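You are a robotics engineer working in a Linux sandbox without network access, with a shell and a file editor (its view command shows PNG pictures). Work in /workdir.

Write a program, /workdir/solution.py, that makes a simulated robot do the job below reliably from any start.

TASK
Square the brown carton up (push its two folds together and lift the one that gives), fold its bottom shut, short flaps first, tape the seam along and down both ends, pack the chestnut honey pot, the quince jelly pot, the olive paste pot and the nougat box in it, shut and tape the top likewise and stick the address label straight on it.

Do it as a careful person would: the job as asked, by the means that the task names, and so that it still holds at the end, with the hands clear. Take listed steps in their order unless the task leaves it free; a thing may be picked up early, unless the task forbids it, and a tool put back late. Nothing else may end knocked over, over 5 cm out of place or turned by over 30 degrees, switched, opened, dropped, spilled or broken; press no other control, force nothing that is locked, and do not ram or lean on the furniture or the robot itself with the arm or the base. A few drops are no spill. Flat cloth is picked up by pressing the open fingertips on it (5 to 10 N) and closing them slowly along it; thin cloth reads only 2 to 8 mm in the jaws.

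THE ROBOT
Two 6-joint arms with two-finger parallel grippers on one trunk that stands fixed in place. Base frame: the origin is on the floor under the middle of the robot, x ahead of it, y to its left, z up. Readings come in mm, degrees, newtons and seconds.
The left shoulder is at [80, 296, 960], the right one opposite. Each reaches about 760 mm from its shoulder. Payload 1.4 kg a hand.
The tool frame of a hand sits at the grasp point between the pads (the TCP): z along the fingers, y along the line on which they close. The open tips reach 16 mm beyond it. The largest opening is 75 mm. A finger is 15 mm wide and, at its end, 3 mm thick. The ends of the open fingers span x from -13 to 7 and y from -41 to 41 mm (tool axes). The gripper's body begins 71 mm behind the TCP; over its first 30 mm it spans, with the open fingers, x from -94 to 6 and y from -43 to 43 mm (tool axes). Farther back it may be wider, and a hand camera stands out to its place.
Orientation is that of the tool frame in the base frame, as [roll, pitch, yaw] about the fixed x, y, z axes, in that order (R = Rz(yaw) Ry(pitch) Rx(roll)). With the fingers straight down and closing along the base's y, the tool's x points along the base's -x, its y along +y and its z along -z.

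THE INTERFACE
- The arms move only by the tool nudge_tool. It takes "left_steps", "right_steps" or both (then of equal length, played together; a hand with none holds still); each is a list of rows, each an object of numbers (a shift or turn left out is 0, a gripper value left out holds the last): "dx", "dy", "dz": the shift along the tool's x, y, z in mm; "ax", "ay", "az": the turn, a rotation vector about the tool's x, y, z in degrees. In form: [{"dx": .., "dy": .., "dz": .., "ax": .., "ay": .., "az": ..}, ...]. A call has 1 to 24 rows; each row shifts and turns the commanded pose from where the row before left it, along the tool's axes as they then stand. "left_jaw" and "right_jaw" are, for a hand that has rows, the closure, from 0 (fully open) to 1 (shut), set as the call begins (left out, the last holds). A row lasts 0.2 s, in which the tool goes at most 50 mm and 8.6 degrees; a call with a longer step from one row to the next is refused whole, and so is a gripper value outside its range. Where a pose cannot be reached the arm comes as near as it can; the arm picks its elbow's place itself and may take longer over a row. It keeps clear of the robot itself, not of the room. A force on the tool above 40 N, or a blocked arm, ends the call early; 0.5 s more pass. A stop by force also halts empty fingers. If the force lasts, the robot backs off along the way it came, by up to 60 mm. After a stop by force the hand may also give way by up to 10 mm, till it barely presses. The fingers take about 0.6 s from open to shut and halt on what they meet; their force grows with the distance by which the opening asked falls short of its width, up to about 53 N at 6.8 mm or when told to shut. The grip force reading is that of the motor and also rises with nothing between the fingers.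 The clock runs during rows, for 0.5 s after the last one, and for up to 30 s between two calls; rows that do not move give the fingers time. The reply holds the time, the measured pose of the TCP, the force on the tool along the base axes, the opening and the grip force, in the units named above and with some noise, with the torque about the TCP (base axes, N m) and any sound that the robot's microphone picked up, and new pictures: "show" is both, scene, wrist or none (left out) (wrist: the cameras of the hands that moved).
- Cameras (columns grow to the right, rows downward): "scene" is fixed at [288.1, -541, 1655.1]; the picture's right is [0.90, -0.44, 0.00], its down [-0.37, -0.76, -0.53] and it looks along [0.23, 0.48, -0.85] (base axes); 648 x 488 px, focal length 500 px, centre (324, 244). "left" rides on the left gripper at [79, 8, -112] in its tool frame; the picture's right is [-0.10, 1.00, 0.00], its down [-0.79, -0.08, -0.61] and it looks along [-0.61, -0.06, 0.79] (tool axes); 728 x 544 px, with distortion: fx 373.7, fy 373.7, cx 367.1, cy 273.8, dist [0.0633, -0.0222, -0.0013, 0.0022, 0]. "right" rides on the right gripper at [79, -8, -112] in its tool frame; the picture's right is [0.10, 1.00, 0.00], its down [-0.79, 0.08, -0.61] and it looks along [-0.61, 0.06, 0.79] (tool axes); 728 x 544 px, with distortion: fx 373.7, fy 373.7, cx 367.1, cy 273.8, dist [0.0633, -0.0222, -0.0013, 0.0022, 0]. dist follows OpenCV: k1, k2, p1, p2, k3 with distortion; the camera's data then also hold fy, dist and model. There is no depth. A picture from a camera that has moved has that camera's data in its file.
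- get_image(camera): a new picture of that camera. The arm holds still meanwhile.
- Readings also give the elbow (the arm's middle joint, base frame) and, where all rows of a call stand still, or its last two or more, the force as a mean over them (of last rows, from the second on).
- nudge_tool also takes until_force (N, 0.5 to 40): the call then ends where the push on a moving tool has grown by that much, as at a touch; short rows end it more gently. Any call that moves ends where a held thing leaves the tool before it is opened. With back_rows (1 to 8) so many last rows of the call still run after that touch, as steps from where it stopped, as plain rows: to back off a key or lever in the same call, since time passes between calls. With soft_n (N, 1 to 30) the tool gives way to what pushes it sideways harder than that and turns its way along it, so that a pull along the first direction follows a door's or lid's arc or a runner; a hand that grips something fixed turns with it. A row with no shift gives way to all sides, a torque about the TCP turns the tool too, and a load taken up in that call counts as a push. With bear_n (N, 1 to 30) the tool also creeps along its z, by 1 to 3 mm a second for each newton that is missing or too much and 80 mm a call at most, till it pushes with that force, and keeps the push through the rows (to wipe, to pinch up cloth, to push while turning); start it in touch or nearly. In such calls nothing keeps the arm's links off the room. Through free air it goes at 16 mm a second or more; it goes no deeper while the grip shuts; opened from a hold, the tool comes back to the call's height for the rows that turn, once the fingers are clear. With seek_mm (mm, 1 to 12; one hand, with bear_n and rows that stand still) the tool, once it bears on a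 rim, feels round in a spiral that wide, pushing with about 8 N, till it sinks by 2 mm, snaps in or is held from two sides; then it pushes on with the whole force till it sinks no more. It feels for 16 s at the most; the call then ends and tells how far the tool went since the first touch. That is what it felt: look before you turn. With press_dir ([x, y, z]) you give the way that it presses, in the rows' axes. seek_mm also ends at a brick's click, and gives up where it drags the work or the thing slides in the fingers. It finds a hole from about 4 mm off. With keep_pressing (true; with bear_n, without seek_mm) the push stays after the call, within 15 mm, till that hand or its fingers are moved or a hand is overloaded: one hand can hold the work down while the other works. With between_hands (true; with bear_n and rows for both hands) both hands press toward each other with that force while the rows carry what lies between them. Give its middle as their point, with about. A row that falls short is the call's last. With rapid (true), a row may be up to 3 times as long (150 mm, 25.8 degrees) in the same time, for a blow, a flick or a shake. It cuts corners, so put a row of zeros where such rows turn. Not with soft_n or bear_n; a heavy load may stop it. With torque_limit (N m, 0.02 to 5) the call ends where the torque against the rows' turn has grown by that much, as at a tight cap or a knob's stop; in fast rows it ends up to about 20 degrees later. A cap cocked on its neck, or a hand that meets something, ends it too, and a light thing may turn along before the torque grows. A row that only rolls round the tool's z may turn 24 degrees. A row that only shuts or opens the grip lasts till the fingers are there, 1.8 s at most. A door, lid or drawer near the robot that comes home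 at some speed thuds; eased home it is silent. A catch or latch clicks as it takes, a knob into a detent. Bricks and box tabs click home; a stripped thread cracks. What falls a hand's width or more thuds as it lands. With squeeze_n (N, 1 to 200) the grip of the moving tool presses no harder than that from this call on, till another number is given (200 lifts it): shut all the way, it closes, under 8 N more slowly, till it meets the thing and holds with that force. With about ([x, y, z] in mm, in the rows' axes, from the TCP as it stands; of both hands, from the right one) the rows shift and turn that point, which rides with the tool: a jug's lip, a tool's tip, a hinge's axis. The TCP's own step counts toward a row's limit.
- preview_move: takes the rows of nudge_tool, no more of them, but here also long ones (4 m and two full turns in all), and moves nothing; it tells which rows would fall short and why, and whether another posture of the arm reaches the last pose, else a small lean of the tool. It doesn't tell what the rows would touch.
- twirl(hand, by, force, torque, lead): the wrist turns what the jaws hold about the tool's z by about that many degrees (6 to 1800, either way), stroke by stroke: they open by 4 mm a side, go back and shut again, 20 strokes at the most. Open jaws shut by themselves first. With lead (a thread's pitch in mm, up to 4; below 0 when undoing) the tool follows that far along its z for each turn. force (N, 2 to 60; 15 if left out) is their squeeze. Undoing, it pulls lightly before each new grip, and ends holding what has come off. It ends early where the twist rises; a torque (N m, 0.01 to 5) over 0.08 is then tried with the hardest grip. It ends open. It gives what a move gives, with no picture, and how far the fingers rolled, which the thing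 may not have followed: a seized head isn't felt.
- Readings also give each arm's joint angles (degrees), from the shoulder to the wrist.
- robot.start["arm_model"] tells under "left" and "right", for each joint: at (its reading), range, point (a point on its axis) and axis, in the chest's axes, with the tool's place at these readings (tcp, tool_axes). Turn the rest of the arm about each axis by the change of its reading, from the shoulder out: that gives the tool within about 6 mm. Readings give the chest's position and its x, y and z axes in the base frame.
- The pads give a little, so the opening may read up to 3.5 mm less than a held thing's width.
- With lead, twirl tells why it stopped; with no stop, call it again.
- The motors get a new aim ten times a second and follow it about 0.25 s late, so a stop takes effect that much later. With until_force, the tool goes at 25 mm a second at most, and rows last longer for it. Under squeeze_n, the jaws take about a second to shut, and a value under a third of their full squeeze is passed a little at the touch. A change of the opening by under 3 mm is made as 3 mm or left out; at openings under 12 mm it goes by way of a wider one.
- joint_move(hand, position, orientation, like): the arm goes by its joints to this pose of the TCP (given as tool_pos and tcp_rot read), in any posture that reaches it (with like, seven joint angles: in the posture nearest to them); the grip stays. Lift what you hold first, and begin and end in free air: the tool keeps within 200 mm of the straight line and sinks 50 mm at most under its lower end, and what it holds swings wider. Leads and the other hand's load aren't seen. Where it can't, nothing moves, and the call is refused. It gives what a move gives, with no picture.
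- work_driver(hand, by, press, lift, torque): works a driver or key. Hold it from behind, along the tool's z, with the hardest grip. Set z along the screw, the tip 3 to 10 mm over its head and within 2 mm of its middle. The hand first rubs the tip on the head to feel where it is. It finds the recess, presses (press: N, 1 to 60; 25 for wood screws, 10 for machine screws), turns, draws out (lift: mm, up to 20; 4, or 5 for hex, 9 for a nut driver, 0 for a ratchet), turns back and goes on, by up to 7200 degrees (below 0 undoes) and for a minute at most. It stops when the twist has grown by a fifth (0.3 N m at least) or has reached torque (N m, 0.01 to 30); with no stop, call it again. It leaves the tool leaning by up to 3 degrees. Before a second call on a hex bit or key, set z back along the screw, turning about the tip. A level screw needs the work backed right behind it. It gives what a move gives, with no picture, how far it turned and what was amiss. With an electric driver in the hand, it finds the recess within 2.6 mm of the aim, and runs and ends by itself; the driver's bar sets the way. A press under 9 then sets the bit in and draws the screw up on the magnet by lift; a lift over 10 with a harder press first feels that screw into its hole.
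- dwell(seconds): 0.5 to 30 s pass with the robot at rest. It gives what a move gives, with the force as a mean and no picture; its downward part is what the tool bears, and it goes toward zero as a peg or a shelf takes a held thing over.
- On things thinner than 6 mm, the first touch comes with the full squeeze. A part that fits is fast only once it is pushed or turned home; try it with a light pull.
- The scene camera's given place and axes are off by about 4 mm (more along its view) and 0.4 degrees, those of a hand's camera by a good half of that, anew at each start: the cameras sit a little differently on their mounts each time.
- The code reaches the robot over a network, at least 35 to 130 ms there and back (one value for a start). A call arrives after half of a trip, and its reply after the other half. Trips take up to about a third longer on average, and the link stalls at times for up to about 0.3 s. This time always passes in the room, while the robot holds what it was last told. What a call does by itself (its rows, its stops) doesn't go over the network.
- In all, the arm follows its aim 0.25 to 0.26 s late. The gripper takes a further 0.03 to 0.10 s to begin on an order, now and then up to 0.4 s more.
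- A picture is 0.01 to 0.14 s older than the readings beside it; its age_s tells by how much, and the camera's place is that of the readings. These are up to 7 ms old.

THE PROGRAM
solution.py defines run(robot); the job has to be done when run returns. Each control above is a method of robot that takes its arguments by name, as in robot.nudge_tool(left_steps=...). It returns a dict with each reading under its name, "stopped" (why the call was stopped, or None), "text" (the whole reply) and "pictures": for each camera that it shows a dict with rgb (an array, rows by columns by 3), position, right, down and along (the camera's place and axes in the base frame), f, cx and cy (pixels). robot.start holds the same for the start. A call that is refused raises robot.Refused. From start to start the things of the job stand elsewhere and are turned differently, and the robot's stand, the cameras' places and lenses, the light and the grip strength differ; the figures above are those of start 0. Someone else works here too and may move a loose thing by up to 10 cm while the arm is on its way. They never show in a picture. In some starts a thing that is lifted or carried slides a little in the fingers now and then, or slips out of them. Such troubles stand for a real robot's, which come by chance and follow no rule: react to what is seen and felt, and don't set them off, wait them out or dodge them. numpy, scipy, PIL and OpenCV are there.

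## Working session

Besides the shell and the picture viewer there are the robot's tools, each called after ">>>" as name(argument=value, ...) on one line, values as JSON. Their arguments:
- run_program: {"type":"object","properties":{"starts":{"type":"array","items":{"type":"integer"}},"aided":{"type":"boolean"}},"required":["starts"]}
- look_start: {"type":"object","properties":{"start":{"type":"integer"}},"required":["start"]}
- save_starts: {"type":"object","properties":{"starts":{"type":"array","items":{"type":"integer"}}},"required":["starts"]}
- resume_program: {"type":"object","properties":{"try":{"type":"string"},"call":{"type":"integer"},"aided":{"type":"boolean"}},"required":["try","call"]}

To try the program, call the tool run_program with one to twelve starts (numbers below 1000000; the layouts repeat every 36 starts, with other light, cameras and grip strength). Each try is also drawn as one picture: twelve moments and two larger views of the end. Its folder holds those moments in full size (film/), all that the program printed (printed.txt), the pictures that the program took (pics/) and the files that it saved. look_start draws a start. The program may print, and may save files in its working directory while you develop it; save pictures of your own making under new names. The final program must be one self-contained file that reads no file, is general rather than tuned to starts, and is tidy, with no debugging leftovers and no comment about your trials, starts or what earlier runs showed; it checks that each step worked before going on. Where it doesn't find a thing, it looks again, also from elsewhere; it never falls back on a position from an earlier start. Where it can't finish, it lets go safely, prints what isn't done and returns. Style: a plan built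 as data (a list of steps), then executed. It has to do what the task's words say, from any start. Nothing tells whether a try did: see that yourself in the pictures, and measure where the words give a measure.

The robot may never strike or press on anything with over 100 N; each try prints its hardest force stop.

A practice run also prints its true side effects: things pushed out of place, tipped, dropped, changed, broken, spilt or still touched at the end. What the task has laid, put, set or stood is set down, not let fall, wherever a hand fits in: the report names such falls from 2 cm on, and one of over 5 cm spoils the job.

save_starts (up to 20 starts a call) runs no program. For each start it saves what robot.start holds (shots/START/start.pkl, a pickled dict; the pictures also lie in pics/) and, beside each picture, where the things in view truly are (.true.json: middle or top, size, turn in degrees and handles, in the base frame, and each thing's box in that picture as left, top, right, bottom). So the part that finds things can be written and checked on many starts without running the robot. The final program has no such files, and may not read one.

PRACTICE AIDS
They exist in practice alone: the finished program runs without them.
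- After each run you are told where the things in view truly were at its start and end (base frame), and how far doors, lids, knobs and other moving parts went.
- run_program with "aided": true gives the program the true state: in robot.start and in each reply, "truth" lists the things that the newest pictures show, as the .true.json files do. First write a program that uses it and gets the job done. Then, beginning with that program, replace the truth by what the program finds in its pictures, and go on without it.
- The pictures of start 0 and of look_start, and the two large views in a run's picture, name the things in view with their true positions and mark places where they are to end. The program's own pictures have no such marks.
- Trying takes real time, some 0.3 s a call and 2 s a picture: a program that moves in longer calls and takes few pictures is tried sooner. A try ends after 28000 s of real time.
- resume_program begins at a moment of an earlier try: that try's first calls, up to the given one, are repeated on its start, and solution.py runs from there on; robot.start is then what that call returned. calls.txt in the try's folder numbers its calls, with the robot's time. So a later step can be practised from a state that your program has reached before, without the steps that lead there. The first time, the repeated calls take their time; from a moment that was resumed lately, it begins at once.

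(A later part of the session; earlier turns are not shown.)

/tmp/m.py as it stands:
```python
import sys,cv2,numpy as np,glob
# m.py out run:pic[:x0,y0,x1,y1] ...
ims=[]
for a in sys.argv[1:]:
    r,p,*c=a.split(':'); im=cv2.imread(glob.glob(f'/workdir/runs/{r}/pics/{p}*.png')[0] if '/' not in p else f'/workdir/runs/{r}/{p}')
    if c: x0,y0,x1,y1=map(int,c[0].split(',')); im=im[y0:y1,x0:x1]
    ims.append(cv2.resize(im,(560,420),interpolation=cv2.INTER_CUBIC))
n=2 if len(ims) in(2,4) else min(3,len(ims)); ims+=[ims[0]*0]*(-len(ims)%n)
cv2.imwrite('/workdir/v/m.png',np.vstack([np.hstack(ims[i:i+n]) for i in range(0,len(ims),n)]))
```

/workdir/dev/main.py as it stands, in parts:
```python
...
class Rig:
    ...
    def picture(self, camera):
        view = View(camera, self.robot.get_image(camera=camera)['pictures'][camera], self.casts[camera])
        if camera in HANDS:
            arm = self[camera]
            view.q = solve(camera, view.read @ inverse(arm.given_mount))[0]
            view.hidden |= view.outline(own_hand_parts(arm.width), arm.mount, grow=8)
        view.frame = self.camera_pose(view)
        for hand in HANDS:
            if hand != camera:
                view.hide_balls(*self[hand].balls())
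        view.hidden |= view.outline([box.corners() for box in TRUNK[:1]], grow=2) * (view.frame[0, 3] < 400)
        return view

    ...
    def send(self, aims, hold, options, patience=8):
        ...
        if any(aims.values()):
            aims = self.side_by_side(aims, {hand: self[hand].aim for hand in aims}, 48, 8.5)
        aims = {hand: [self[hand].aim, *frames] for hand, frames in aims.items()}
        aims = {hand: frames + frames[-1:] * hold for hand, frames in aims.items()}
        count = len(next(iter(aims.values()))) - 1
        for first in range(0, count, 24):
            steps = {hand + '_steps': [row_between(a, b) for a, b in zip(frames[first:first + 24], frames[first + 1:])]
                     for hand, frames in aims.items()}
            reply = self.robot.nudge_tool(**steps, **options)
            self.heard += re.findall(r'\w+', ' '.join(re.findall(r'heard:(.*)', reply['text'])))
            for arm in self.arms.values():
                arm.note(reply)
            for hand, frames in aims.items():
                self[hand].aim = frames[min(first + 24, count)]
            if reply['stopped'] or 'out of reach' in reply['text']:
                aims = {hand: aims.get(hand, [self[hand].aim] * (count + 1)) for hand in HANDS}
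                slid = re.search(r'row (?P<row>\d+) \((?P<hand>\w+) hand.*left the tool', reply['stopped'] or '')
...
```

View /workdir/runs/111_start242/film.png

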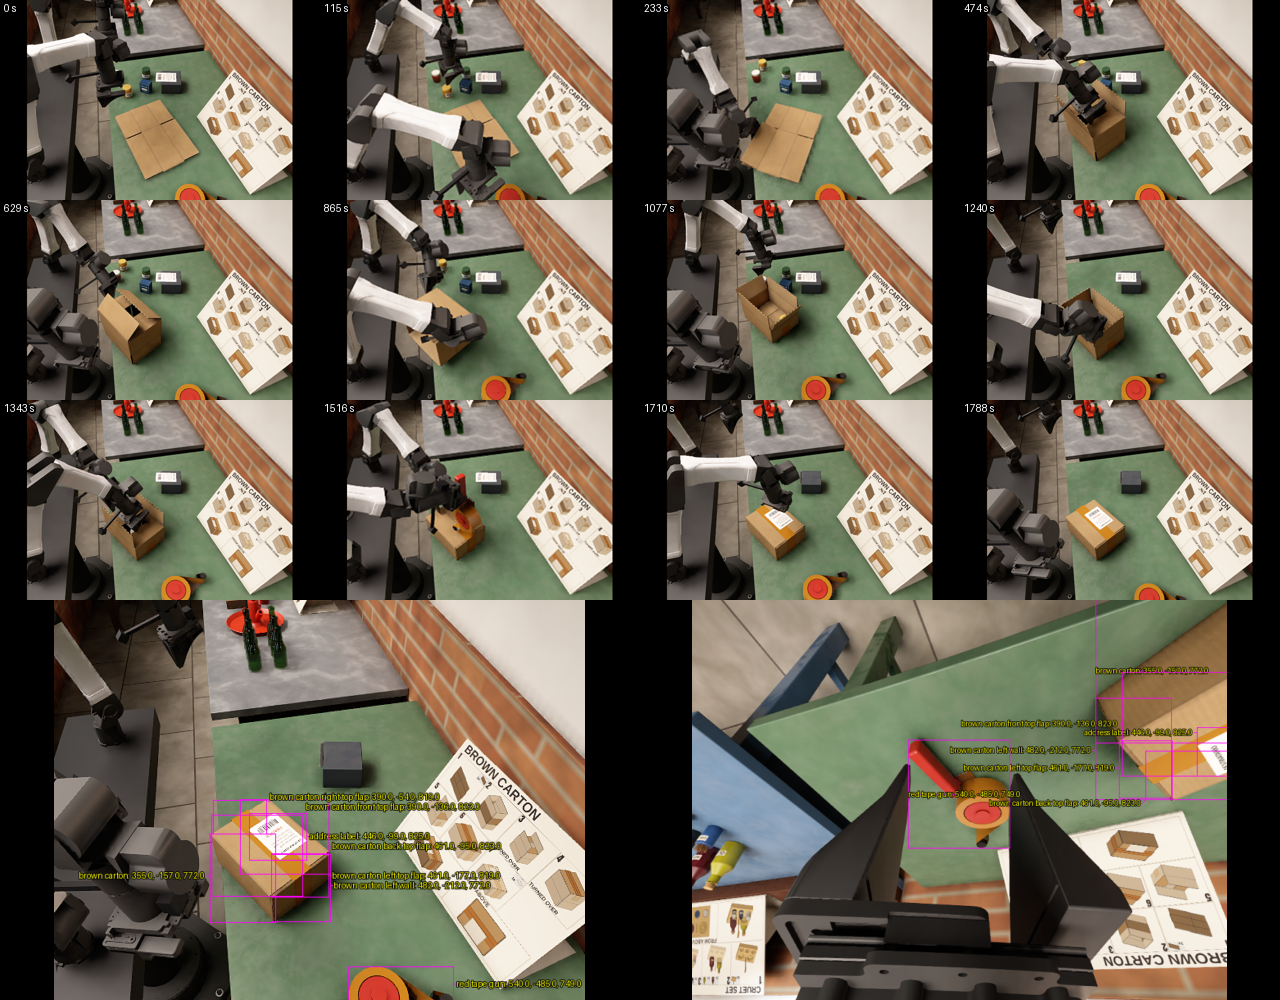

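```bash
cd /workdir && for d in runs/110_* runs/111_*; do echo "$(basename $d): $(grep joint_move $d/calls.txt | awk '$1>8{printf "%s(%ds) ",$1,$2}')"; done; cat dev/dv.py | head -90
```

```text
110_start228: 
110_start231: 
110_start233: 148(243s) 149(244s) 152(247s) 153(247s) 517(940s) 540(979s) 
110_start234: 
110_start236: 
110_start237: 
111_start238: 525(967s) 526(968s) 591(1074s) 592(1075s) 
111_start242: 894(1737s) 895(1738s) 
111_start243: 363(685s) 364(686s) 
111_start244: 507(950s) 508(950s) 562(1039s) 563(1040s) 
111_start247: 
111_start248: 
"""development harness: checkpoints, logging"""
import sys, pickle, os, time, traceback, gzip
sys.path.insert(0,'/workdir/dev')
from main import *
import main
np.set_printoptions(precision=1,suppress=True,linewidth=220)
class Proxy:
    def __init__(s,r,n=0): s._r=r; s.n=n; s.start=r.start; s.Refused=r.Refused; s.truth={}; s.t=0; s.fresh={}
    def __getattr__(s,k):
        f=getattr(s._r,k)
        def g(**kw):
            r=f(**kw); s.n+=1; s.t=r.get('t',s.t)
            if r.get('truth'): s.fresh={t['name']:t for t in r['truth']}; s.truth.update(s.fresh)
            if r.get('stopped'): print(f'  STOP#{s.n}',r['stopped'][:110])
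            for l in r.get('text','').split('\n'):
                if not l.startswith(('heard: rip','left_','right_','t:','chest','left joints','right joints','stopped','taken','force stops','stops so')) and l.strip() and 'stops so far' not in l: print(f'  #{s.n}',l[:150])
            return r
        return g
def state(job,tag='',cams=('scene',),gun=False,names=()):
    rb=job.rig.robot; T={}; vs=[]
    for c in cams: vs.append(job.rig.picture(c)); T.update(rb.fresh)
    o=f'{tag} #{rb.n} |'
    for n,t in sorted(T.items(),key=lambda k:(k[0].split()[-2:],k[0])):
        if n=='brown carton': o+=f" C{[int(v) for v in t['centre']]} y{t['yaw']:.0f} t{t['tilt']}"
        elif 'flap' in n or 'wall' in n:
            if n.endswith(('right wall','back wall')) and 'brown carton left wall' in T: continue
            o+=' '+''.join(w[0] for w in n.split()[2:]).replace('bf','B').replace('tf','T')+f"{t['now']:.0f}"
        elif ('gun' in n and gun) or ('tape' in n and 'gun' not in n) or any(k in n for k in names): o+=f" {n[:10]}{t.get('centre')} y{t.get('yaw')} t{t.get('tilt')}"
    print(o); return vs
def rep(job,h,tag=''):
    a=job.rig[h]; e=change_between(a.tool,a.goal)
    print(f'{tag} {h[0]} p{a.tool[:3,3]} lag{e[:3]} {e[3:]} F{a.force} w{a.width} q{a.q.round().astype(int)}')
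def save(job,name):
    rb=job.rig.robot; job.rig.robot=None; keep={k:job.__dict__.pop(k) for k in ('views','fit') if k in job.__dict__}
    pickle.dump((job,rb.n,rb.truth),open(f'ck_{name}.pkl','wb')); job.rig.robot=rb; job.__dict__.update(keep); print(f'== {name} call {rb.n} t{rb.t}')
def restore(robot,run,name):
    job,n,truth=pickle.load(open(f'/workdir/runs/{run}/ck_{name}.pkl','rb')); job.rig.robot=Proxy(robot,n); job.rig.robot.truth=truth
    for a in job.rig.arms.values(): a.__dict__.setdefault('aim_known',True)
    job.__dict__.setdefault('gun',None); job.__dict__.setdefault('gun_hold',GUN_HOLD); job.rig.__dict__.setdefault('heard',[]); c=job.carton
    if c is not None and 'tipped' not in c.__dict__: job.keep(Carton(np.r_[place(c.frame,c.folds()[:2].mean(0))[:2],yaw_of(c.frame[:3,2])],c.opened))
    return job
def begin(robot):
    rb=Proxy(robot); rb.truth={t['name']:t for t in robot.start.get('truth',[])}; return Job(rb)
def dump(obj,name):
    for v in obj.get('views',[]): v.likeness={}; v.colours=v.colours.astype(np.float16)
    pickle.dump(obj,open(name,'wb'))
    for v in obj.get('views',[]): v.colours=v.colours.astype(np.float32)
def undump(name):
    obj=pickle.load(open(name,'rb'))
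    for v in obj.get('views',[]): v.colours=v.colours.astype(np.float32)
    return obj
def draw(view,parts=(),frame=None,col=(255,0,255),im=None,wire=False):
    if im is None:
        im=view.rgb[:,:,::-1].copy(); cv2.drawContours(im,cv2.findContours(view.hidden,1,1)[0],-1,(255,255,0),1)
    if wire:
        for p in parts: cv2.polylines(im,[cv2.convexHull(np.clip(view.project(p,frame)*8,-2e5,2e5).astype(np.int32))],True,col,1,shift=3)
    elif len(parts): cv2.drawContours(im,cv2.findContours(view.outline(parts,frame),1,1)[0],-1,col,1)
    return im
def truth_things(job):
    T=job.rig.robot.truth; job.rig.things.pop('unknown',None)
    for n,t in T.items():
        if 'centre' in t and 'size' in t and 'carton' not in n and 'label' not in n.replace('label feeder','') and 'gun' not in n:
            job.rig.things[n]=[Box(flat_pose(*t['centre'][:2],t['yaw'],t['centre'][2]),t['size'])]
    print(list(job.rig.things))
def tip_pose(point,rotation): return pose(point-rotation@TIP,rotation)
def pad_pose(point,rotation,width,side): return pose(point-rotation@vec(-1,side*width/2,15),rotation)
def check(job,h,T,skip=('table','carton','other'),w=None):
    q,room=job.rig[h].reach(T); c=job.rig.clearance(h,q,skip=skip,width=w); print(h,q.round(),round(float(room)),round(float(c))); return room>0 and c>-3
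def tilts(rig,n,z,spread,x=None):
    zz=unit(unit(z)+rig.random.normal(0,1,(n,3))*rig.random.uniform(0,spread,(n,1)))
    R=axes(zz,rig.random.normal(0,1,(n,3)) if x is None else np.broadcast_to(x,(n,3))+rig.random.normal(0,spread,(n,3)))
    return R,np.degrees(np.arccos(np.clip(zz@unit(z),-1,1)))
def spot_of(job):
    x,y,yaw=job.carton.spot; F=flat_pose(x,y,yaw,0)
    return (lambda s,u,z: place(F,[u,110-s,z])),F[:3,0],F[:3,1]
def now(job,*names):
    T=job.rig.robot.truth; return [T.get('brown carton '+n,{}).get('now') for n in names]
def cs(job,tag=''):
    c=job.carton; print(f'{tag} fit {c.spot} o{c.opened:.0f} B{c.flaps[0].round().astype(int)} T{c.flaps[1].round().astype(int)}')
def sheet(job,views,name,parts=None,scale=.6,cols=3):
    ims=[cv2.resize(draw(v,job.carton.parts() if parts is None else parts,wire=True),(int(728*scale),int(544*scale)),interpolation=cv2.INTER_AREA) for v in views]
    ims+=[ims[0]*0]*(-len(ims)%min(cols,len(ims))); cv2.imwrite(name,np.vstack([np.hstack(ims[i:i+cols]) for i in range(0,len(ims),cols)]))
def why(rig,hand,ways,cost=0,skip=(),width=None,work=None,margin=0,need=0,other=None,apart=0):
    q,room=rig[hand].reach(ways); ok=np.where(room.min(1)>3)[0]; print(' WHY',hand,'reach',len(ok),'of',len(q),'per pt',(room>3).sum(0))
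    if not len(ok): k=room.min(1).argmax(); print('  best room',room[k],q[k,room[k].argmin()]); return
    ok=ok[:1200]; g=np.concatenate([rig.clearance(hand,q[p],skip,width,work,other) for p in np.array_split(ok,len(ok)//40+1)]); print('  clear per pt',(g>0).sum(0))
    k=ok[g.min(1).argmax()]; m,r=rig[hand].balls(q[k],width); out=[]
    for n,bs in [('trunk',TRUNK),*rig.things.items(),('work',work or [])]:
        if n in skip: continue
        for i,b in enumerate(bs):
```

```bash
cd /workdir && sed -n 878,925p runs/111_start242/calls.txt | sed 's/nudge_tool/n/; s/get_image/IMG/' | tr '\n' ';'; ls runs/111_start242/pics | grep png | tail -12 | tr '\n' ' '; P=($(ls runs/111_start242/pics | grep png | tail -9 | cut -d_ -f1)); python /tmp/m.py $(for p in "${P[@]}"; do echo 111_start242:$p; done)
```

```text
878 1707.8 s IMG;879 1710.1 s n;880 1710.2 s IMG;881 1710.4 s IMG;882 1713.9 s n;883 1714.0 s IMG;884 1719.0 s n;885 1720.3 s n;886 1721.5 s n;887 1722.8 s n;888 1724.2 s n;889 1730.9 s n;890 1733.5 s n;891 1734.5 s n;892 1735.3 s n;893 1736.3 s n;894 1737.2 s joint_move;895 1738.1 s joint_move;896 1739.8 s n;897 1741.0 s n;898 1744.2 s n;899 1745.0 s n;900 1745.9 s n;901 1746.1 s IMG;902 1750.4 s n;903 1750.5 s IMG;904 1753.2 s n;905 1753.4 s IMG;906 1757.6 s n;907 1759.9 s n;908 1760.0 s IMG;909 1764.3 s n;910 1764.5 s IMG;911 1767.0 s n;912 1768.3 s n;913 1769.5 s n;914 1770.8 s n;915 1772.0 s n;916 1775.3 s n;917 1777.3 s n;918 1778.2 s n;919 1780.3 s n;920 1781.6 s n;921 1781.8 s IMG;922 1783.9 s n;923 1784.1 s IMG;924 1785.0 s n;925 1787.7 s n;888_left.png 925_right.png 927_right.png 928_scene.png 930_right.png 948_scene.png 950_left.png 952_right.png 955_scene.png 957_right.png 968_scene.png 970_right.png 
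```

View /workdir/v/m.png

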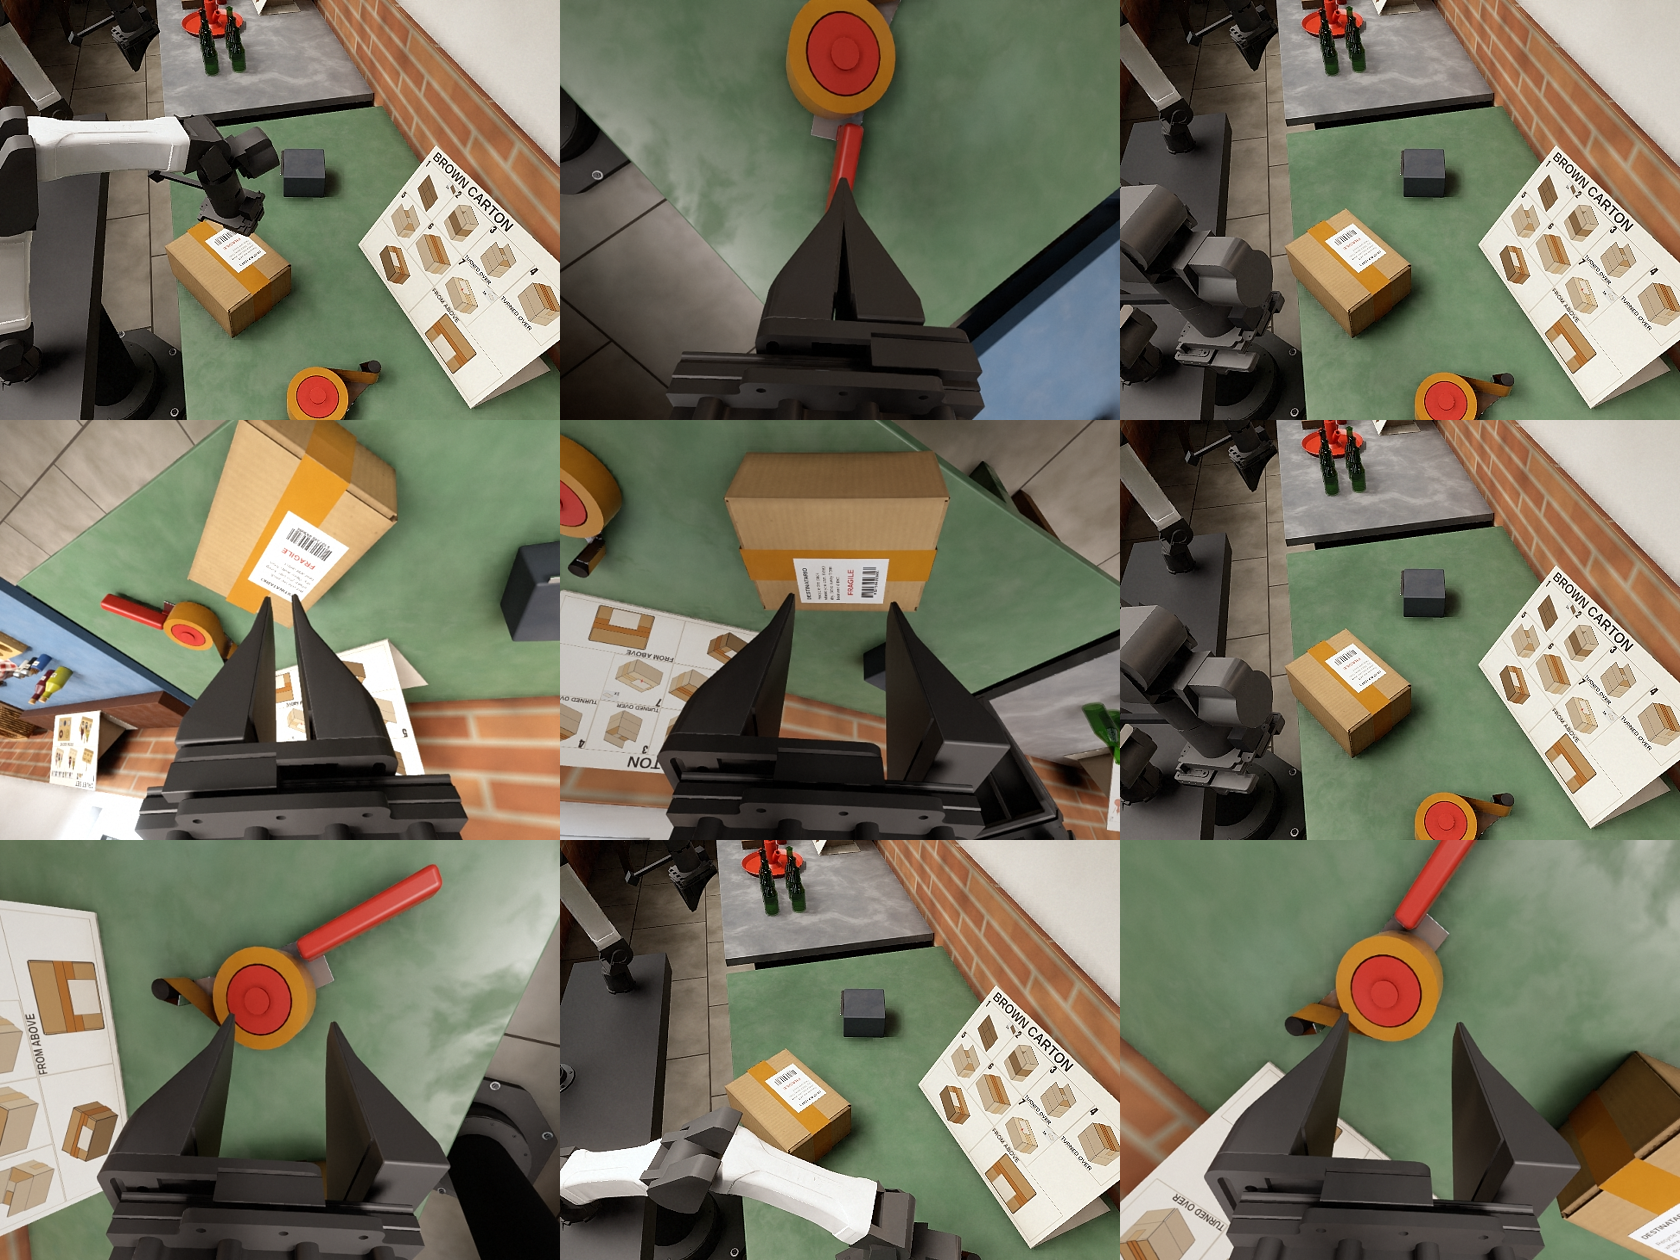

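```bash
cd /workdir && for d in $(ls -d runs/*_start* | sort -t/ -k2 -n | tail -75); do [ -f $d/log.txt ] && awk -v d=$(basename $d) '/^>> /{s=$3" "$4" "$5} /left the tool|thud|STOP/{print d": "s": "$0}' $d/log.txt | sed 's/  */ /g' | cut -c1-170 | head -3; done | tail -60; cat src/h_goods.py
```

```text
084_start17: square the carton: STOP#170 stopped in row 1 (right hand): the held thing left the tool; the commanded pose is now the measured one
084_start3: turn it upright: STOP#445 stopped in row 3 (right hand): the force on the tool passed its limit at 43 N (the readings are from after the
084_start3: lean a short: STOP#648 stopped in row 3 (right hand): the held thing left the tool; the commanded pose is now the measured one
084_start3: fold the short: STOP#679 stopped in row 3 (left hand): the force on the tool passed its limit at 48 N (the readings are from after the 
084_start30: tape its bottom: 0 0 0 0 0 1 2 2 3 3 3 3 4 4 4 5 5 5 5 5 STOP#410 stopped in row 3 (left hand): the force on the tool passed its limit at 45 N (the readings 
086_start30: tape its bottom: #418 heard: snap, thud, thud, thud, thud
088_start37: square the carton: STOP#155 stopped in row 4 (right hand): the force on the tool passed its limit at 40 N (the readings are from after the
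088_start49: fold the long: STOP#720 stopped in row 23 (left hand): the force on the tool passed its limit at 42 N (the readings are from after the
088_start60: square the carton: STOP#214 stopped in row 9 (right hand): the held thing left the tool; the commanded pose is now the measured one
088_start60: turn it upright: STOP#517 stopped in row 3 (right hand): the force on the tool passed its limit at 43 N (the readings are from after the
090_start102: square the carton: STOP#139 stopped in row 1 (right hand): the held thing left the tool; the commanded pose is now the measured one
090_start73: square the carton: STOP#182 stopped in row 16 (right hand): the held thing left the tool; the commanded pose is now the measured one
090_start85: square the carton: STOP#157 stopped in row 9 (right hand): the held thing left the tool; the commanded pose is now the measured one
090_start96: square the carton: STOP#206 stopped in row 3 (left hand): the held thing left the tool; the commanded pose is now the measured one
090_start96: square the carton: STOP#247 stopped in row 1 (right hand): the held thing left the tool; the commanded pose is now the measured one
092_start107: turn it upright: STOP#454 stopped in row 5 (right hand): the arm was blocked; the commanded pose is now the measured one
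092_start107: pack the quince: STOP#570 stopped in row 6 (left hand): the held thing left the tool; the commanded pose is now the measured one
092_start107: pack the quince: RETRY stopped in row 6 (left hand): the held thing left the tool; the commanded pose is now the measured one
092_start78: square the carton: STOP#143 stopped in row 5 (right hand): the held thing left the tool; the commanded pose is now the measured one
092_start78: square the carton: STOP#152 stopped in row 1 (right hand): the held thing left the tool; the commanded pose is now the measured one
092_start96: square the carton: STOP#171 stopped in row 18 (right hand): the held thing left the tool; the commanded pose is now the measured one
094_start96: turn it upright: STOP#497 stopped in row 11 (left hand): the force on the tool passed its limit at 40 N (the readings are from after the
095_start114: tape its top: STOP#834 stopped in row 3 (left hand): the force on the tool passed its limit at 44 N (the readings are from after the 
095_start114: tape its top: STOP#869 stopped in row 3 (left hand): the force on the tool passed its limit at 43 N (the readings are from after the 
095_start114: tape its top: STOP#904 stopped in row 3 (left hand): the force on the tool passed its limit at 45 N (the readings are from after the 
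097_start131: tape its bottom: STOP#443 stopped in row 15 (right hand): the held thing left the tool; the commanded pose is now the measured one
097_start131: tape its bottom: #443 heard: thud
097_start131: tape its bottom: RETRY stopped in row 15 (right hand): the held thing left the tool; the commanded pose is now the measured one
100_start137: turn it upright: STOP#452 stopped in row 13 (right hand): the force on the tool passed its limit at 45 N (the readings are from after th
100_start137: pack the nougat: STOP#610 stopped in row 6 (left hand): the held thing left the tool; the commanded pose is now the measured one
100_start137: pack the nougat: RETRY stopped in row 6 (left hand): the held thing left the tool; the commanded pose is now the measured one
100_start213: lay the carton: STOP#67 stopped in row 6 (left hand): the held thing left the tool; the commanded pose is now the measured one
100_start213: lay the carton: RETRY stopped in row 6 (left hand): the held thing left the tool; the commanded pose is now the measured one
106_start227: turn it upright: STOP#422 stopped in row 13 (right hand): the force on the tool passed its limit at 45 N (the readings are from after th
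106_start227: tape its top: STOP#773 stopped in row 3 (right hand): the force on the tool passed its limit at 43 N (the readings are from after the
106_start227: tape its top: STOP#783 stopped in row 3 (right hand): the force on the tool passed its limit at 41 N (the readings are from after the
107_start227: turn it upright: STOP#433 stopped in row 13 (right hand): the force on the tool passed its limit at 47 N (the readings are from after th
109_start227: tape its top: STOP#878 stopped in row 10 (right hand): the held thing left the tool; the commanded pose is now the measured one
109_start227: tape its top: #878 heard: thud
109_start227: tape its top: RETRY stopped in row 10 (right hand): the held thing left the tool; the commanded pose is now the measured one

    # ---- the goods

    def spot(self, name, views, about, reach):
        return spot_good(name, views, about, reach, self.screens(name, 'leaflet', 'unknown'))

    def find_good(self, name, views=()):
        """Looks for a good where it stood, then farther around and from more places. Tells how far it has gone."""
        rig, (was,) = self.rig, self.rig.things[name]
        views, middle = [rig.picture('scene'), *views], was.frame[:3, 3]
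        found = self.spot(name, views, middle, 12) if len(views) > 1 else None
        if found is None:
            self.views = [view for sight in (-Z, vec(.8, -.2, -1)) if (view := rig.look(LEFT, middle, sight, 380))]
            self.views.append(rig.picture('scene'))
            found = self.search(name, lambda seen: self.spot(name, seen, middle, 50 * len(seen)))
        rig.things[name] = [found]
        return norm(found.corners()[:, None] - was.corners()).min(1).max()

    def work_area(self):
        return [block((-130, 135), (-100, 140), (0, 0), pose(np.r_[middle, 0], axes(Z, SEAM))).corners()
                for middle in (self.bench, self.packing)]

    def set_aside(self, name, outlines=()):
        """Stands a good where the left hand gets at it with ease, clear of these outlines and of the work."""
        rig, count = self.rig, 4000
        spots = rig.random.uniform((max(self.front + 50, 250), 50, 0), (600, self.side - 45, 0), (count, 1, 3))
        room = np.min([apart(spots, outline) for outline in [*outlines, *self.work_area()]], 0)
        others = np.min([apart(spots, corners) for corners in self.screens(name, 'carton', 'gun')], 0)
        away, yaws = (spots[:, 0] - shoulder_axis(LEFT))[:, :2], rig.random.uniform(-180, 180, count)
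        cost = (np.maximum(110 - room, 0) ** 2 / 40 + np.maximum(75 - others, 0) ** 2 / 15
                + 0.1 * np.abs(norm(away) - 370) + 0.2 * np.abs(wrap(yaws, 180)) * (name == NOUGAT))
        targets = pose(spots[:, 0], spin(2, yaw_of(away.T) + yaws)) @ good_at(name, 0, 0).frame
        self.carry(name, targets, cost, [95 * Z, 30 * Z, 5 * Z, -1 * Z])
        print('aside', name, rig.things[name][0].frame[:2, 3])

    def make_room(self, outlines=()):
        """Sets aside the goods that stand in these outlines or where the carton is to be worked on."""
        for _ in range(8):
            names = [name for name in self.loose for outline in [*outlines, *self.work_area()]
                     if apart(self.rig.things[name][0].corners(), outline) < 18]
            if not names:
                return
            first_possible(lambda name: self.set_aside(name, outlines), list(dict.fromkeys(names + self.loose)))

    def carrying(self, name, targets, cost, descent):
        """The left hand's way from over a good to the best of the targets; also its grip, its width and that target."""
        rig, count, (body,) = self.rig, len(targets), self.rig.things[name]
        sideways = unit(np.cross(body.frame[:3, 3] - shoulder_axis(LEFT), Z))

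        def gripped(axis):
            tilt, stretch = rig.random.uniform(-45, 45, count), rig.random.choice([0, 0, 10, 20], count)
            grips = pose((body.half[2] - 14) * Z, spin(2, 90 - 90 * axis) @ DOWN @ spin(1, tilt))
            turns = rig.random.choice([0, 180], count) if name == NOUGAT else rig.random.uniform(0, 360, count)
            starts = body.frame @ pose(rotation=spin(2, turns)) @ grips
            above = pose(starts[:, :3, 3] + 70 * Z, turn(np.outer(stretch, sideways)) @ starts[:, :3, :3])
            lean = np.minimum(-28 - tilt, 0)
            ends = [shifted(targets @ grips, by) @ pose(rotation=spin(1, lean * ramp(by[2], 70, 190))) for by in descent]
            ways = np.stack([above, starts] + ends, 1)
            k = rig.choose(LEFT, ways, cost + 0.1 * np.abs(tilt) + 0.5 * stretch, [name], 2 * body.half[axis] + 6)
            print(name, rig.chosen, tilt[k].round(), stretch[k], axis)
            return ways[k], grips[k], 2 * body.half[axis], targets[k]
        return first_possible(gripped, (1, 0))

    def reach_for(self, name, *where):
        """Brings the left hand over a good, and fits its way of carrying to where the good is seen from there."""
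        rig = self.rig
        for _ in range(6):
            (body,), (way, *rest) = rig.things[name], self.carrying(name, *where)
            rig.travel(LEFT, way[0], jaws={LEFT: 75}, margin=15, hold=2)
            gone = self.find_good(name, [rig.picture(LEFT)])
            print('gone', round(gone))
            if gone < 12:
                change = change_between(body.frame, rig.things[name][0].frame)
                twist = wrap(change[5], 180) * (name == NOUGAT) * Z
                way[:2] = shifted(turned(way[:2], twist, body.frame[:3, 3]), change[:3])
                return way, *rest
        raise Trouble(f'the {name} does not stay where it is seen')

    def carry(self, name, targets, cost, descent):
        """Takes a good and stands it at one of the targets, coming down through the given offsets."""
        rig, (way, grip, width, target) = self.rig, self.reach_for(name, targets, cost, descent)
        (body,) = rig.things[name]
        if abs(self.grasp(LEFT, way[0], way[1], width + 20, 10 if name == NOUGAT else 25) - width + 2) > 4:
            raise Trouble(f'the {name} is not in the fingers')
        rig[LEFT].carry(name, type(body)(inverse(grip), 2 * body.half).balls(16))
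        rig.move({LEFT: way[0]}, step=12)
        rig.travel(LEFT, way[2], step=28, twist=7, margin=18)
        rig.guide(LEFT, 0 * Z)
        for frame in way[2:]:
            off = rig.glide({LEFT: frame}, step=12)
        print('off', off[LEFT], rig[LEFT].force)
        rig[LEFT].carry()
        rig.things[name] = [type(body)(target, 2 * body.half)]
        rig.grip(LEFT, width + 9, hold=4)
        rig.glide({LEFT: way[-3:1:-1]}, step=16)

    def pack(self, name):
        random, carton, count = self.rig.random, self.carton, 4000
        if self.troubled and not self.inside(name):
            self.find_good(name)
        along = carton.outward(self.sides()[0])
        across, (u, v) = np.cross(along, Z), SLOTS[name]
        spot, slide = carton.frame[:3, 3] + u * along + v * across, along * 16 * (name != NOUGAT)
        yaws = yaw_of(-along) + random.uniform(-1, 1, count) * (6 if name == NOUGAT else 16)
        targets = good_at(name, *spot[:2], 0, TABLE + 6).frame @ pose(rotation=spin(2, yaws))
        descent = [(25 - u) * along - v * across + 195 * Z, slide + 100 * Z, slide + 50 * Z, slide + 6 * Z, 0 * Z]
        try:
            if not self.inside(name):
                self.carry(name, targets, 0, descent)
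        except NoRoom:
            first_possible(self.set_aside, self.loose)
            self.carry(name, targets, 0, descent)
        self.loose.remove(name)

    def inside(self, name):
        return (np.abs(inverse(self.carton.frame) @ self.rig.things[name][0].frame)[:2, 3] < (LENGTH / 2, WIDTH / 2)).all()

    def check_goods(self):
        """Looks into the carton for the top of each good; packs what is found elsewhere."""
        rig, views = self.rig, []
        for hand in HANDS:
            views += filter(None, [rig.look(hand, self.carton.frame[:3, 3], -Z, 330)])
            rig.park(hand)
            print('inside', np.array([top_shows(name, views, rig.things[name][0].frame) for name in GOODS]) * 10)
            self.loose = [name for name in GOODS if top_shows(name, views, rig.things[name][0].frame) < 0.3]
            if not self.loose:
                return
        name = self.loose[0]
        self.find_good(name)
        self.pack(name)
        raise Trouble(f'the {name} does not show in the carton')
```

```bash
cd /workdir && cat dev/sim.py | head -70; grep -n "def table_moves" -A14 src/*.py; grep -n "def apart" -A12 src/*.py; grep -n "def between" -A8 src/a_geom.py;  grep -n "def partway" -A4 src/a_geom.py; grep -n "def touching" -A12 src/*.py; grep -n "class View" -A32 src/b_vision.py
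```

```text
"""whole plan on an ideal robot with known layouts: planning failures"""
import sys,io,contextlib,multiprocessing as mp
from dv import *
import dv
WORLDS=pickle.load(open('/workdir/dev/worlds.pkl','rb'))
class Blank:
    pass
class Fake:
    Refused=KeyError
    def __init__(s,start): s.start=start; s.n=0; s.rows=0; s.pics=0
    def reply(s):
        r={'stopped':None,'text':'heard: rip'*(s.job.rig[RIGHT].carried=='gun'),'t':0}; s.n+=1
        for h in HANDS:
            r[h+'_tool_pos']=s.T[h][:3,3].tolist(); r[h+'_tcp_rot']=Rotation.from_matrix(s.T[h][:3,:3]).as_euler('xyz',degrees=True).tolist(); r[h+'_width']=s.w[h]; r[h+'_wrist_force']=[0,0,0]; r[h+'_gripper_force']=0
        return r
    def nudge_tool(s,**k):
        s.rows+=max(len(k.get(h+'_steps',[])) for h in HANDS)
        for h in HANDS:
            for r in k.get(h+'_steps',[]):
                d=vec(r['dx'],r['dy'],r['dz']); a=vec(r['ax'],r['ay'],r['az']); assert norm(d)<=50 and norm(a)<=8.6,r
                s.T[h]=s.T[h]@pose(d,turn(a))
            if h+'_jaw' in k:
                s.w[h]=75*(1-k[h+'_jaw'])
                if k[h+'_jaw']==1 and 'squeeze_n' in k:
                    p=s.job.rig[h].goal[:3,3][None]; d={n:min(b.distance(p)[0] for b in bs) for n,bs in s.job.rig.things.items() if bs}; n=min(d,key=d.get)
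                    s.w[h]=0.2 if d[n]>8 else {'gun':21.8,'carton':2.9,NOUGAT:38.7,HONEY:51,OLIVE:51,QUINCE:51}.get(n,.2)
        return s.reply()
    def dwell(s,**k): return s.reply()
    joint_move=dwell
class F2:
    def __init__(s,shape,guess,*a,**k): s.values=np.array(guess,float); s.quality=1; s.matched=100; s.doubt=s.values*0; s.values[:3]+=RNG[0].normal(0,(7,7,2.5) if len(guess)==12 else (3,3,.7) if len(guess)==3 else 0)*NOISE
NOISE=float(os.environ.get('NOISE',1)); RNG=[None]
def patch(fake):
    dv.Fit=main.Fit=F2; main.GIVE*=0; main.STICK*=0
    main.Rig.feel=lambda *a:7.0; main.unevenness=lambda *a:0.0; main.Job.gun_in_hand=lambda s,v,g,sp:pose(rotation=spin(1,RNG[0].uniform(-8,8)*(sp[4]>1)))@g; main.swing_flaps=lambda c,*a:c; main.likeliest_place=lambda v,c,*a:c
    main.match=lambda views,marks,frames:np.ones(len(frames))
    def pic(s,c): fake.pics+=1; return Blank()
    main.Rig.picture=pic
    main.spot_gun=lambda *a:fake.job.gun if fake.job.gun is not None else fake.world['gun']
    main.spot_label=lambda *a:fake.world['label']; main.spot_leaflet=lambda *a:fake.world['leaflet']
    main.spot_good=lambda n,*a:fake.job.rig.things[n][0] if n in fake.job.rig.things else good_at(n,*fake.world['goods'][n])
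    main.HOOK=lambda *a:None
    main.spot_flat_carton=lambda v:fake.job.carton.spot
    main.table_edge=lambda v,o,*a:-fake.world['front'] if o[0] else fake.world['side']
    if os.path.exists('/workdir/dev/simx.py'): exec(open('/workdir/dev/simx.py').read(),dict(globals(),fake=fake))
def make(s):
    RNG[0]=np.random.default_rng(s)
    fake=Fake(pickle.load(open(f'/workdir/shots/{s%36}/start.pkl','rb'))); fake.world=WORLDS[s%36]; patch(fake); job=fake.job=Job(fake); rig=job.rig; rig.random=np.random.default_rng(s)
    fake.T={h:rig[h].aim for h in HANDS}; fake.w={h:75 for h in HANDS}
    rig.things['unknown']=[block((170,1000),(-800,600),(TABLE,TABLE+85)),block((640,1000),(-600,200),(TABLE,1050))]
    for h in HANDS: rig[h].calibrate(rig.random.normal(0,1,17)*ARM_SPREAD*.7); rig.park(h)
    job.keep(Carton(fake.world['spot'])); job.views=[Blank()]; return job
def one(s,plan=None,verbose=False):
    out=io.StringIO(); t=time.time(); msg='ok'
    with contextlib.redirect_stdout(sys.stdout if verbose else out):
        job=make(s); marks=[]
        for name,f,*a in (plan or PLAN[1:int(os.environ.get("UNTIL",99))]):
            print('>>',name,job.rig.robot.n,round(time.time()-t,1))
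            try: job.attempt(f,*a)
            except Trouble as e:
                msg=f'{name}: {e} @'+'/'.join(x.name for x in traceback.extract_tb(e.__traceback__)[1:-1]); break
    open(f'/tmp/sim_{s}.txt','w').write(out.getvalue()); rb=job.rig.robot; st=''
    for l in out.getvalue().split('\n'):
        if l.startswith('>>'): st=[k for k,p in enumerate(PLAN) if p[0] in l][0]
        if l.startswith('RETRY'): msg+=f' |{st}:'+l[6:].replace('the ','').replace(' hand has no room at','').replace('  ',' ')
    return f"{s} {msg} [{rb.n}c {rb.rows}r {rb.pics}p {time.time()-t:.0f}s aside{out.getvalue().count('aside')} b{job.bench.astype(int)} p{job.packing.astype(int)}]"
if __name__=='__main__':
    S=[int(a) for a in sys.argv[1:]] or range(36)
    if len(S)==1: print(one(S[0],verbose=True))
    else:
src/b_vision.py:208:def table_moves(about, reach, step, turns=(0,)):
src/b_vision.py-209-    """Ways in which a thing may have been shifted on the table and turned about a point; and how far."""
src/b_vision.py-210-    steps = np.arange(-int(reach / step), int(reach / step) + 1) * step
src/b_vision.py-211-    x, y, yaw = np.reshape(np.meshgrid(steps, steps, turns), (3, -1))
src/b_vision.py-212-    return pose(about + np.c_[x, y, 0 * x], spin(2, yaw)) @ pose(-about), np.hypot(x, y) + 2 * np.abs(yaw)
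src/b_vision.py-213-
src/b_vision.py-214-
src/b_vision.py-215-def match(views, marks, frames):
src/b_vision.py-216-    """For each frame of a thing, how well its marks (colour, points, weight) show: 1 at best.
src/b_vision.py-217-
src/b_vision.py-218-    Points may come with normals; they then count only where they face the camera.
src/b_vision.py-219-    """
src/b_vision.py-220-    score, turns = np.zeros(len(frames)), np.swapaxes(frames[:, :3, :3], 1, 2)
src/b_vision.py-221-    for colour, given, weight in marks:
src/b_vision.py-222-        given = np.asarray(given, float)
src/a_geom.py:174:def apart(a, b, ways=drum(0, 0, 1, [0], 120).T):
src/a_geom.py-175-    """How far two sets of points (..., n, 3) lie apart as seen from above; below 0 where they overlap."""
src/a_geom.py-176-    return ((a @ ways).min(-2) - (b @ ways).max(-2)).max(-1)
src/a_geom.py-177-
src/a_geom.py-178-
src/a_geom.py-179-class Drum(Box):
src/a_geom.py-180-    """A cylinder about its own z axis."""
src/a_geom.py-181-
src/a_geom.py-182-    def corners(self):
src/a_geom.py-183-        return place(self.frame, drum(0, 0, self.half[0], (-self.half[2], self.half[2])))
src/a_geom.py-184-
src/a_geom.py-185-    def beyond(self, local):
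src/a_geom.py-186-        return np.stack([norm(local[..., :2]), np.abs(local[..., 2])], -1) - self.half[1:]
132:def between(a, b, step=12.0, twist=4.0):
133-    """Poses along the straight way from a (left out) to b."""
134-    change = change_between(a, b)
135-    count = max(1, int(np.ceil(max(norm(change[:3]) / step, norm(change[3:]) / twist) - 1e-6)))
136-    return [nudged(a, change * k / count) for k in range(1, count + 1)]
137-
138-
139-CORNERS = np.array([[a, b, c] for a in (-1, 1) for b in (-1, 1) for c in (-1, 1)], float)
140-
128:def partway(a, b, share):
129-    return nudged(a, share * change_between(a, b))
130-
131-
132-def between(a, b, step=12.0, twist=4.0):
src/a_geom.py:287:def touching(point, normal, rotation, width=0.0):
src/a_geom.py-288-    """The tool frame whose fingertips just touch a face at this point; the normal points out of the face."""
src/a_geom.py-289-    stand_off = np.abs((normal[..., None, :] @ rotation)[..., 0, :]) @ (TIP_HALF + width / 2 * Y)
src/a_geom.py-290-    return by_tip(point + normal * stand_off[..., None], rotation)
src/a_geom.py-291-
src/a_geom.py-292-
src/a_geom.py-293-def finger_balls(width):
src/a_geom.py-294-    """Balls (x, y, z, radius) in the tool frame that cover the fingers."""
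src/a_geom.py-295-    shape = [(4, 1, 12, 4.5), (-4, 1, 12, 4.5), (-2, 2, 0, 8), (-7, 4, -15, 9), (-9, 7, -33, 12), (-27, 5, -33, 9),
src/a_geom.py-296-             (-10, 12, -55, 14), (-35, 12, -54, 14), (-60, 12, -58, 12), (-81, 12, -63, 11)]
src/a_geom.py-297-    return np.array([(x, s * (y + width / 2), z, r) for x, y, z, r in shape for s in (-1, 1)])
src/a_geom.py-298-
src/a_geom.py-299-
57:class View:
58-    """A picture free of distortion, with the camera's frame and the pixels that tell nothing."""
59-
60-    def __init__(self, camera, picture, cast):
61-        self.camera, self.read = camera, camera_frame(picture)
62-        self.frame, self.q = self.read, None
63-        self.focal, self.centre = vec(picture['f'], picture.get('fy', picture['f'])), vec(picture['cx'], picture['cy'])
64-        self.rgb = np.ascontiguousarray(picture['rgb'])
65-        self.hidden = np.zeros(self.rgb.shape[:2], np.uint8)
66-        if 'dist' in picture:
67-            lens = np.array([[self.focal[0], 0, self.centre[0]], [0, self.focal[1], self.centre[1]], [0, 0, 1]])
68-            self.rgb = cv2.undistort(self.rgb, lens, np.array(picture['dist'], float))
69-            inside = cv2.undistort(255 - self.hidden, lens, np.array(picture['dist'], float))
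70-            self.hidden = cv2.dilate((inside < 250).astype(np.uint8), np.ones((5, 5)))
71-        self.colours = log_colours(self.rgb) - cast.astype(np.float32)
72-        self.likeness = {}
73-
74-    def like(self, colour):
75-        if colour not in self.likeness:
76-            self.likeness[colour] = COLOURS[colour](*np.moveaxis(self.colours, 2, 0)).astype(np.float32)
77-        return self.likeness[colour]
78-
79-    def local(self, points, frame=None):
80-        frame = self.frame if frame is None else frame
81-        return (np.asarray(points, float) - frame[:3, 3]) @ frame[:3, :3]
82-
83-    def project(self, points, frame=None):
84-        local = self.local(points, frame)
85-        return local[..., :2] / np.maximum(local[..., 2:], 8) * self.focal + self.centre
86-
87-    def outline(self, parts, frame=None, grow=0):
88-        mask = np.zeros_like(self.hidden)
89-        for part in parts:
```

```bash
cd /workdir && cat src/f_square.py | sed -n 1,110p
```

```text
    # ---- squaring up

    def low_ways(self, carton, heading, tilts, swings, points, width, count=2500):
        """Ways for the rear finger's end through points in the flat carton's axes; and their cost.

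        The hand points down and along a heading. Off the table the finger reaches a little past the points,
        and high above it the hand may come to point otherwise.
        """
        random, points = self.rig.random, np.array(points, float)
        share = np.maximum(points[:, 2] - 65, 0) / 85
        tilt = random.uniform(*tilts[::2], (count, 1)) + share * random.uniform(0, 30, (count, 1))
        swing = random.uniform(*swings, (count, 1)) + share * random.uniform(-25, 25, (count, 1))
        flip = random.choice([-1, 1], (count, 1, 1))
        rotation = axes(spin(2, swing) @ heading * sin(tilt)[..., None] - cos(tilt)[..., None] * Z, y=flip * heading)
        finger = vec(-1, 0, 15) - (3 + width / 2) * flip * Y - np.outer(np.clip(points[:, 2] / 2 - 6, 0, 8), Z)
        ways = by_tip(place(flat_pose(*carton.spot), points), rotation, finger)
        return ways, np.abs(tilt[:, 0] - tilts[1]) + 20 * np.abs(swing).max(1) / np.abs(swings).max()

    def hook_way(self, carton, skip, other=None):
        """How one left finger gets under the edge of the upper layer's long flap and bends it up."""
        bending = [(-48.5 - FLAP * cos(angle), 2 + FLAP * sin(angle) + angle / 6) for angle in (0, 8, 20, 34, 48, 60)]
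        points = [(x, -122, z) for x, z in [(-160, 40), (-141, 8), (-136, 0), *bending, (-142, 52)]]
        ways, cost = self.low_ways(carton, carton.ahead, (25, 38, 45), (-20, 20), points, HOOKING[LEFT])
        return ways[self.rig.choose(LEFT, ways[:, [0, 1, -2]], cost, ['carton', *skip], HOOKING[LEFT], [], other=other, apart=14)]

    def pin_way(self, carton, skip=()):
        """How the left fingertips get under that flap onto the lower layer."""
        points = [(x, -80, z) for x, z in [(-152, 35), (-142, 12), (-114, 10), (-113, 1)]]
        ways, cost = self.low_ways(carton, carton.ahead, (25, 35, 42), (-25, 25), points, 0)
        sweep = block((-111, 130), (-270, 180), (75, 190), flat_pose(*carton.spot))
        return ways[self.rig.choose(LEFT, ways[:, :-1], cost, ['carton', 'other', *skip], 0, [sweep])]

    def push_way(self, carton, pin, skip=()):
        """How one right finger gets under the right fold, takes it up and over, and lets it come back."""
        def arc(angle, off=0):
            radius = WIDTH - min(angle, 90) / 12
            return -LENGTH / 2 - 1 - radius * cos(angle) - 5 * sin(angle) - off, radius * sin(angle)
        there = [(-295, 40), (-281, 8), (-275, 0), *map(arc, (0, 6, 16, 30, 45, 60, 75, 90, 108))]
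        points = [(-92, y, z) for y, z in there + [arc(85), arc(65, 15), arc(60, 60)]]
        ways, cost = self.low_ways(carton, carton.left, (25, 45, 55), (-50, 35), points, HOOKING[RIGHT])
        return ways[self.rig.choose(RIGHT, ways[:, [0, 1, 7, 11, -1]], cost, ['carton', *skip], HOOKING[RIGHT], [],
                                    other=self.rig[LEFT].reach(pin[-1])[0], apart=18)]

    def lead_finger(self, hand, way, pushes):
        """Leads the tip of the lower finger along a way, with a push at each frame but the first. Tells what it missed."""
        rig, missed = self.rig, []
        rig.travel(hand, way[0], jaws={hand: HOOKING[hand]}, margin=15)
        rig.guide(hand, TIP - np.sign(way[0, 2, 1]) * (HOOKING[hand] / 2 + TIP_HALF[1]) * Y)
        for share in (0.2, 0.6):
            rig.glide({hand: partway(*way[:2], share)})
        for target, push in zip(way[1:], pushes):
            missed.append(rig.glide({hand: target}, {hand: push})[hand][:3])
            HOOK(self, 'finger', hand, missed[-1])
        return np.array(missed)

    def slides(self):
        """The flat carton at moments on ways to where it has room to be squared up, the best way first."""
        carton, random, count = self.carton, self.rig.random, 3000
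        middle, frame = carton.frame[:3, 3] * (1, 1, 0), flat_pose(*carton.spot)
        wish = vec(max(460, self.front + 135), -140, 0)
        shifts = wish - middle + random.normal(0, (25, 55, 0), (count, 3))
        turns = wrap(random.normal(-15, 9, count) - carton.spot[2])
        shifts[0], turns[0] = 0, 0
        shares, lead = np.linspace(0, 1, 7), random.choice([0.3, 1, 3], (count, 1))
        moves = pose(middle + shifts[:, None] * np.minimum(shares * np.maximum(lead, 1), 1)[..., None],
                     spin(2, turns[:, None] * np.minimum(shares / np.minimum(lead, 1), 1))) @ pose(-middle)

        def corners(x, y, some):
            return block(x, y, (0, 0), frame).corners()[::2] @ np.swapaxes(some[..., :3, :3], -1, -2) + some[..., None, :3, 3]
        tight = self.room_around(corners((-131, 131), (-274, 114), moves), (12, 0, 12, 12))
        ends = corners((-131, 131), (-300, 150), moves[:, -1])
        pin, push, wrist = (moves[:, -1] @ frame @ (x, y, 0, 1) for x, y in ((-135, -80), (-92, -285), (-220, -122)))
        cost = (0.15 * norm(middle + shifts - wish) + 25 * (turns != 0)
                + 10 * (tight - tight[:, :1]).max(1) + self.room_around(ends, (0, 0, 15, 15))
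                + 2 * np.maximum([self.front - pin[:, 0], 265 - push[:, 0], 215 - wrist[:, 0],
                                  norm(wrist[:, :2] - shoulder_axis(LEFT)[:2]) - 535], 0).sum(0))
        self.cost = np.sort(cost)[0]  # dev
        return [[carton.moved(move) for move in moves[k]] for k in np.argsort(cost)[np.arange(15) ** 2]]

    def plan_squaring(self):
        def tried(path):
            self.hook_way(path[-1], ['other', *GOODS])
            self.push_way(path[-1], self.pin_way(path[-1], GOODS), GOODS)
            self.upending(squared(path[-1]), ['other', *GOODS])
            self.passing = []
            return path
        return first_possible(tried, self.slides())

    def slide(self, path):
        """Both hands' fingertips draw the flat carton over the table."""
        rig, ways, other, count = self.rig, {}, None, 2000
        for hand, span in ((LEFT, (-45, 90)), (RIGHT, (-255, -160))):
            rotation, lean = self.leaning(count)
            spots = rig.random.uniform((-40, span[0], 11), (40, span[1], 11), (count, 3))
            way = np.stack([touching(place(flat_pose(*state.spot), spots), Z, rotation) for state in path[:1] + path], 1)
            way[:, 0] = shifted(way[:, 0], 45 * Z)
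            ways[hand] = self.pick(hand, path[:1] + path, (way, lean), 0, ['other'] * (other is None), other)
            other = rig[hand].reach(ways[hand])[0]
        for hand, way in ways.items():
            rig.travel(hand, way[0], jaws={hand: 0}, margin=15)
            rig.guide(hand, TIP)
        for k, force in [(1, 0), *((k, 7) for k in range(1, len(path) + 1)), (-1, 0)]:
            rig.glide({hand: way[k] for hand, way in ways.items()}, dict.fromkeys(HANDS, -force * Z), step=8)
        rig.glide({hand: shifted(way[-1], 50 * Z) for hand, way in ways.items()}, step=12)
        self.keep(path[-1])

    def find_flat_carton(self, hand):
        """Looks at the flat carton anew. Tells how far it lay from where it was thought to be."""
        rig, was = self.rig, self.carton
```

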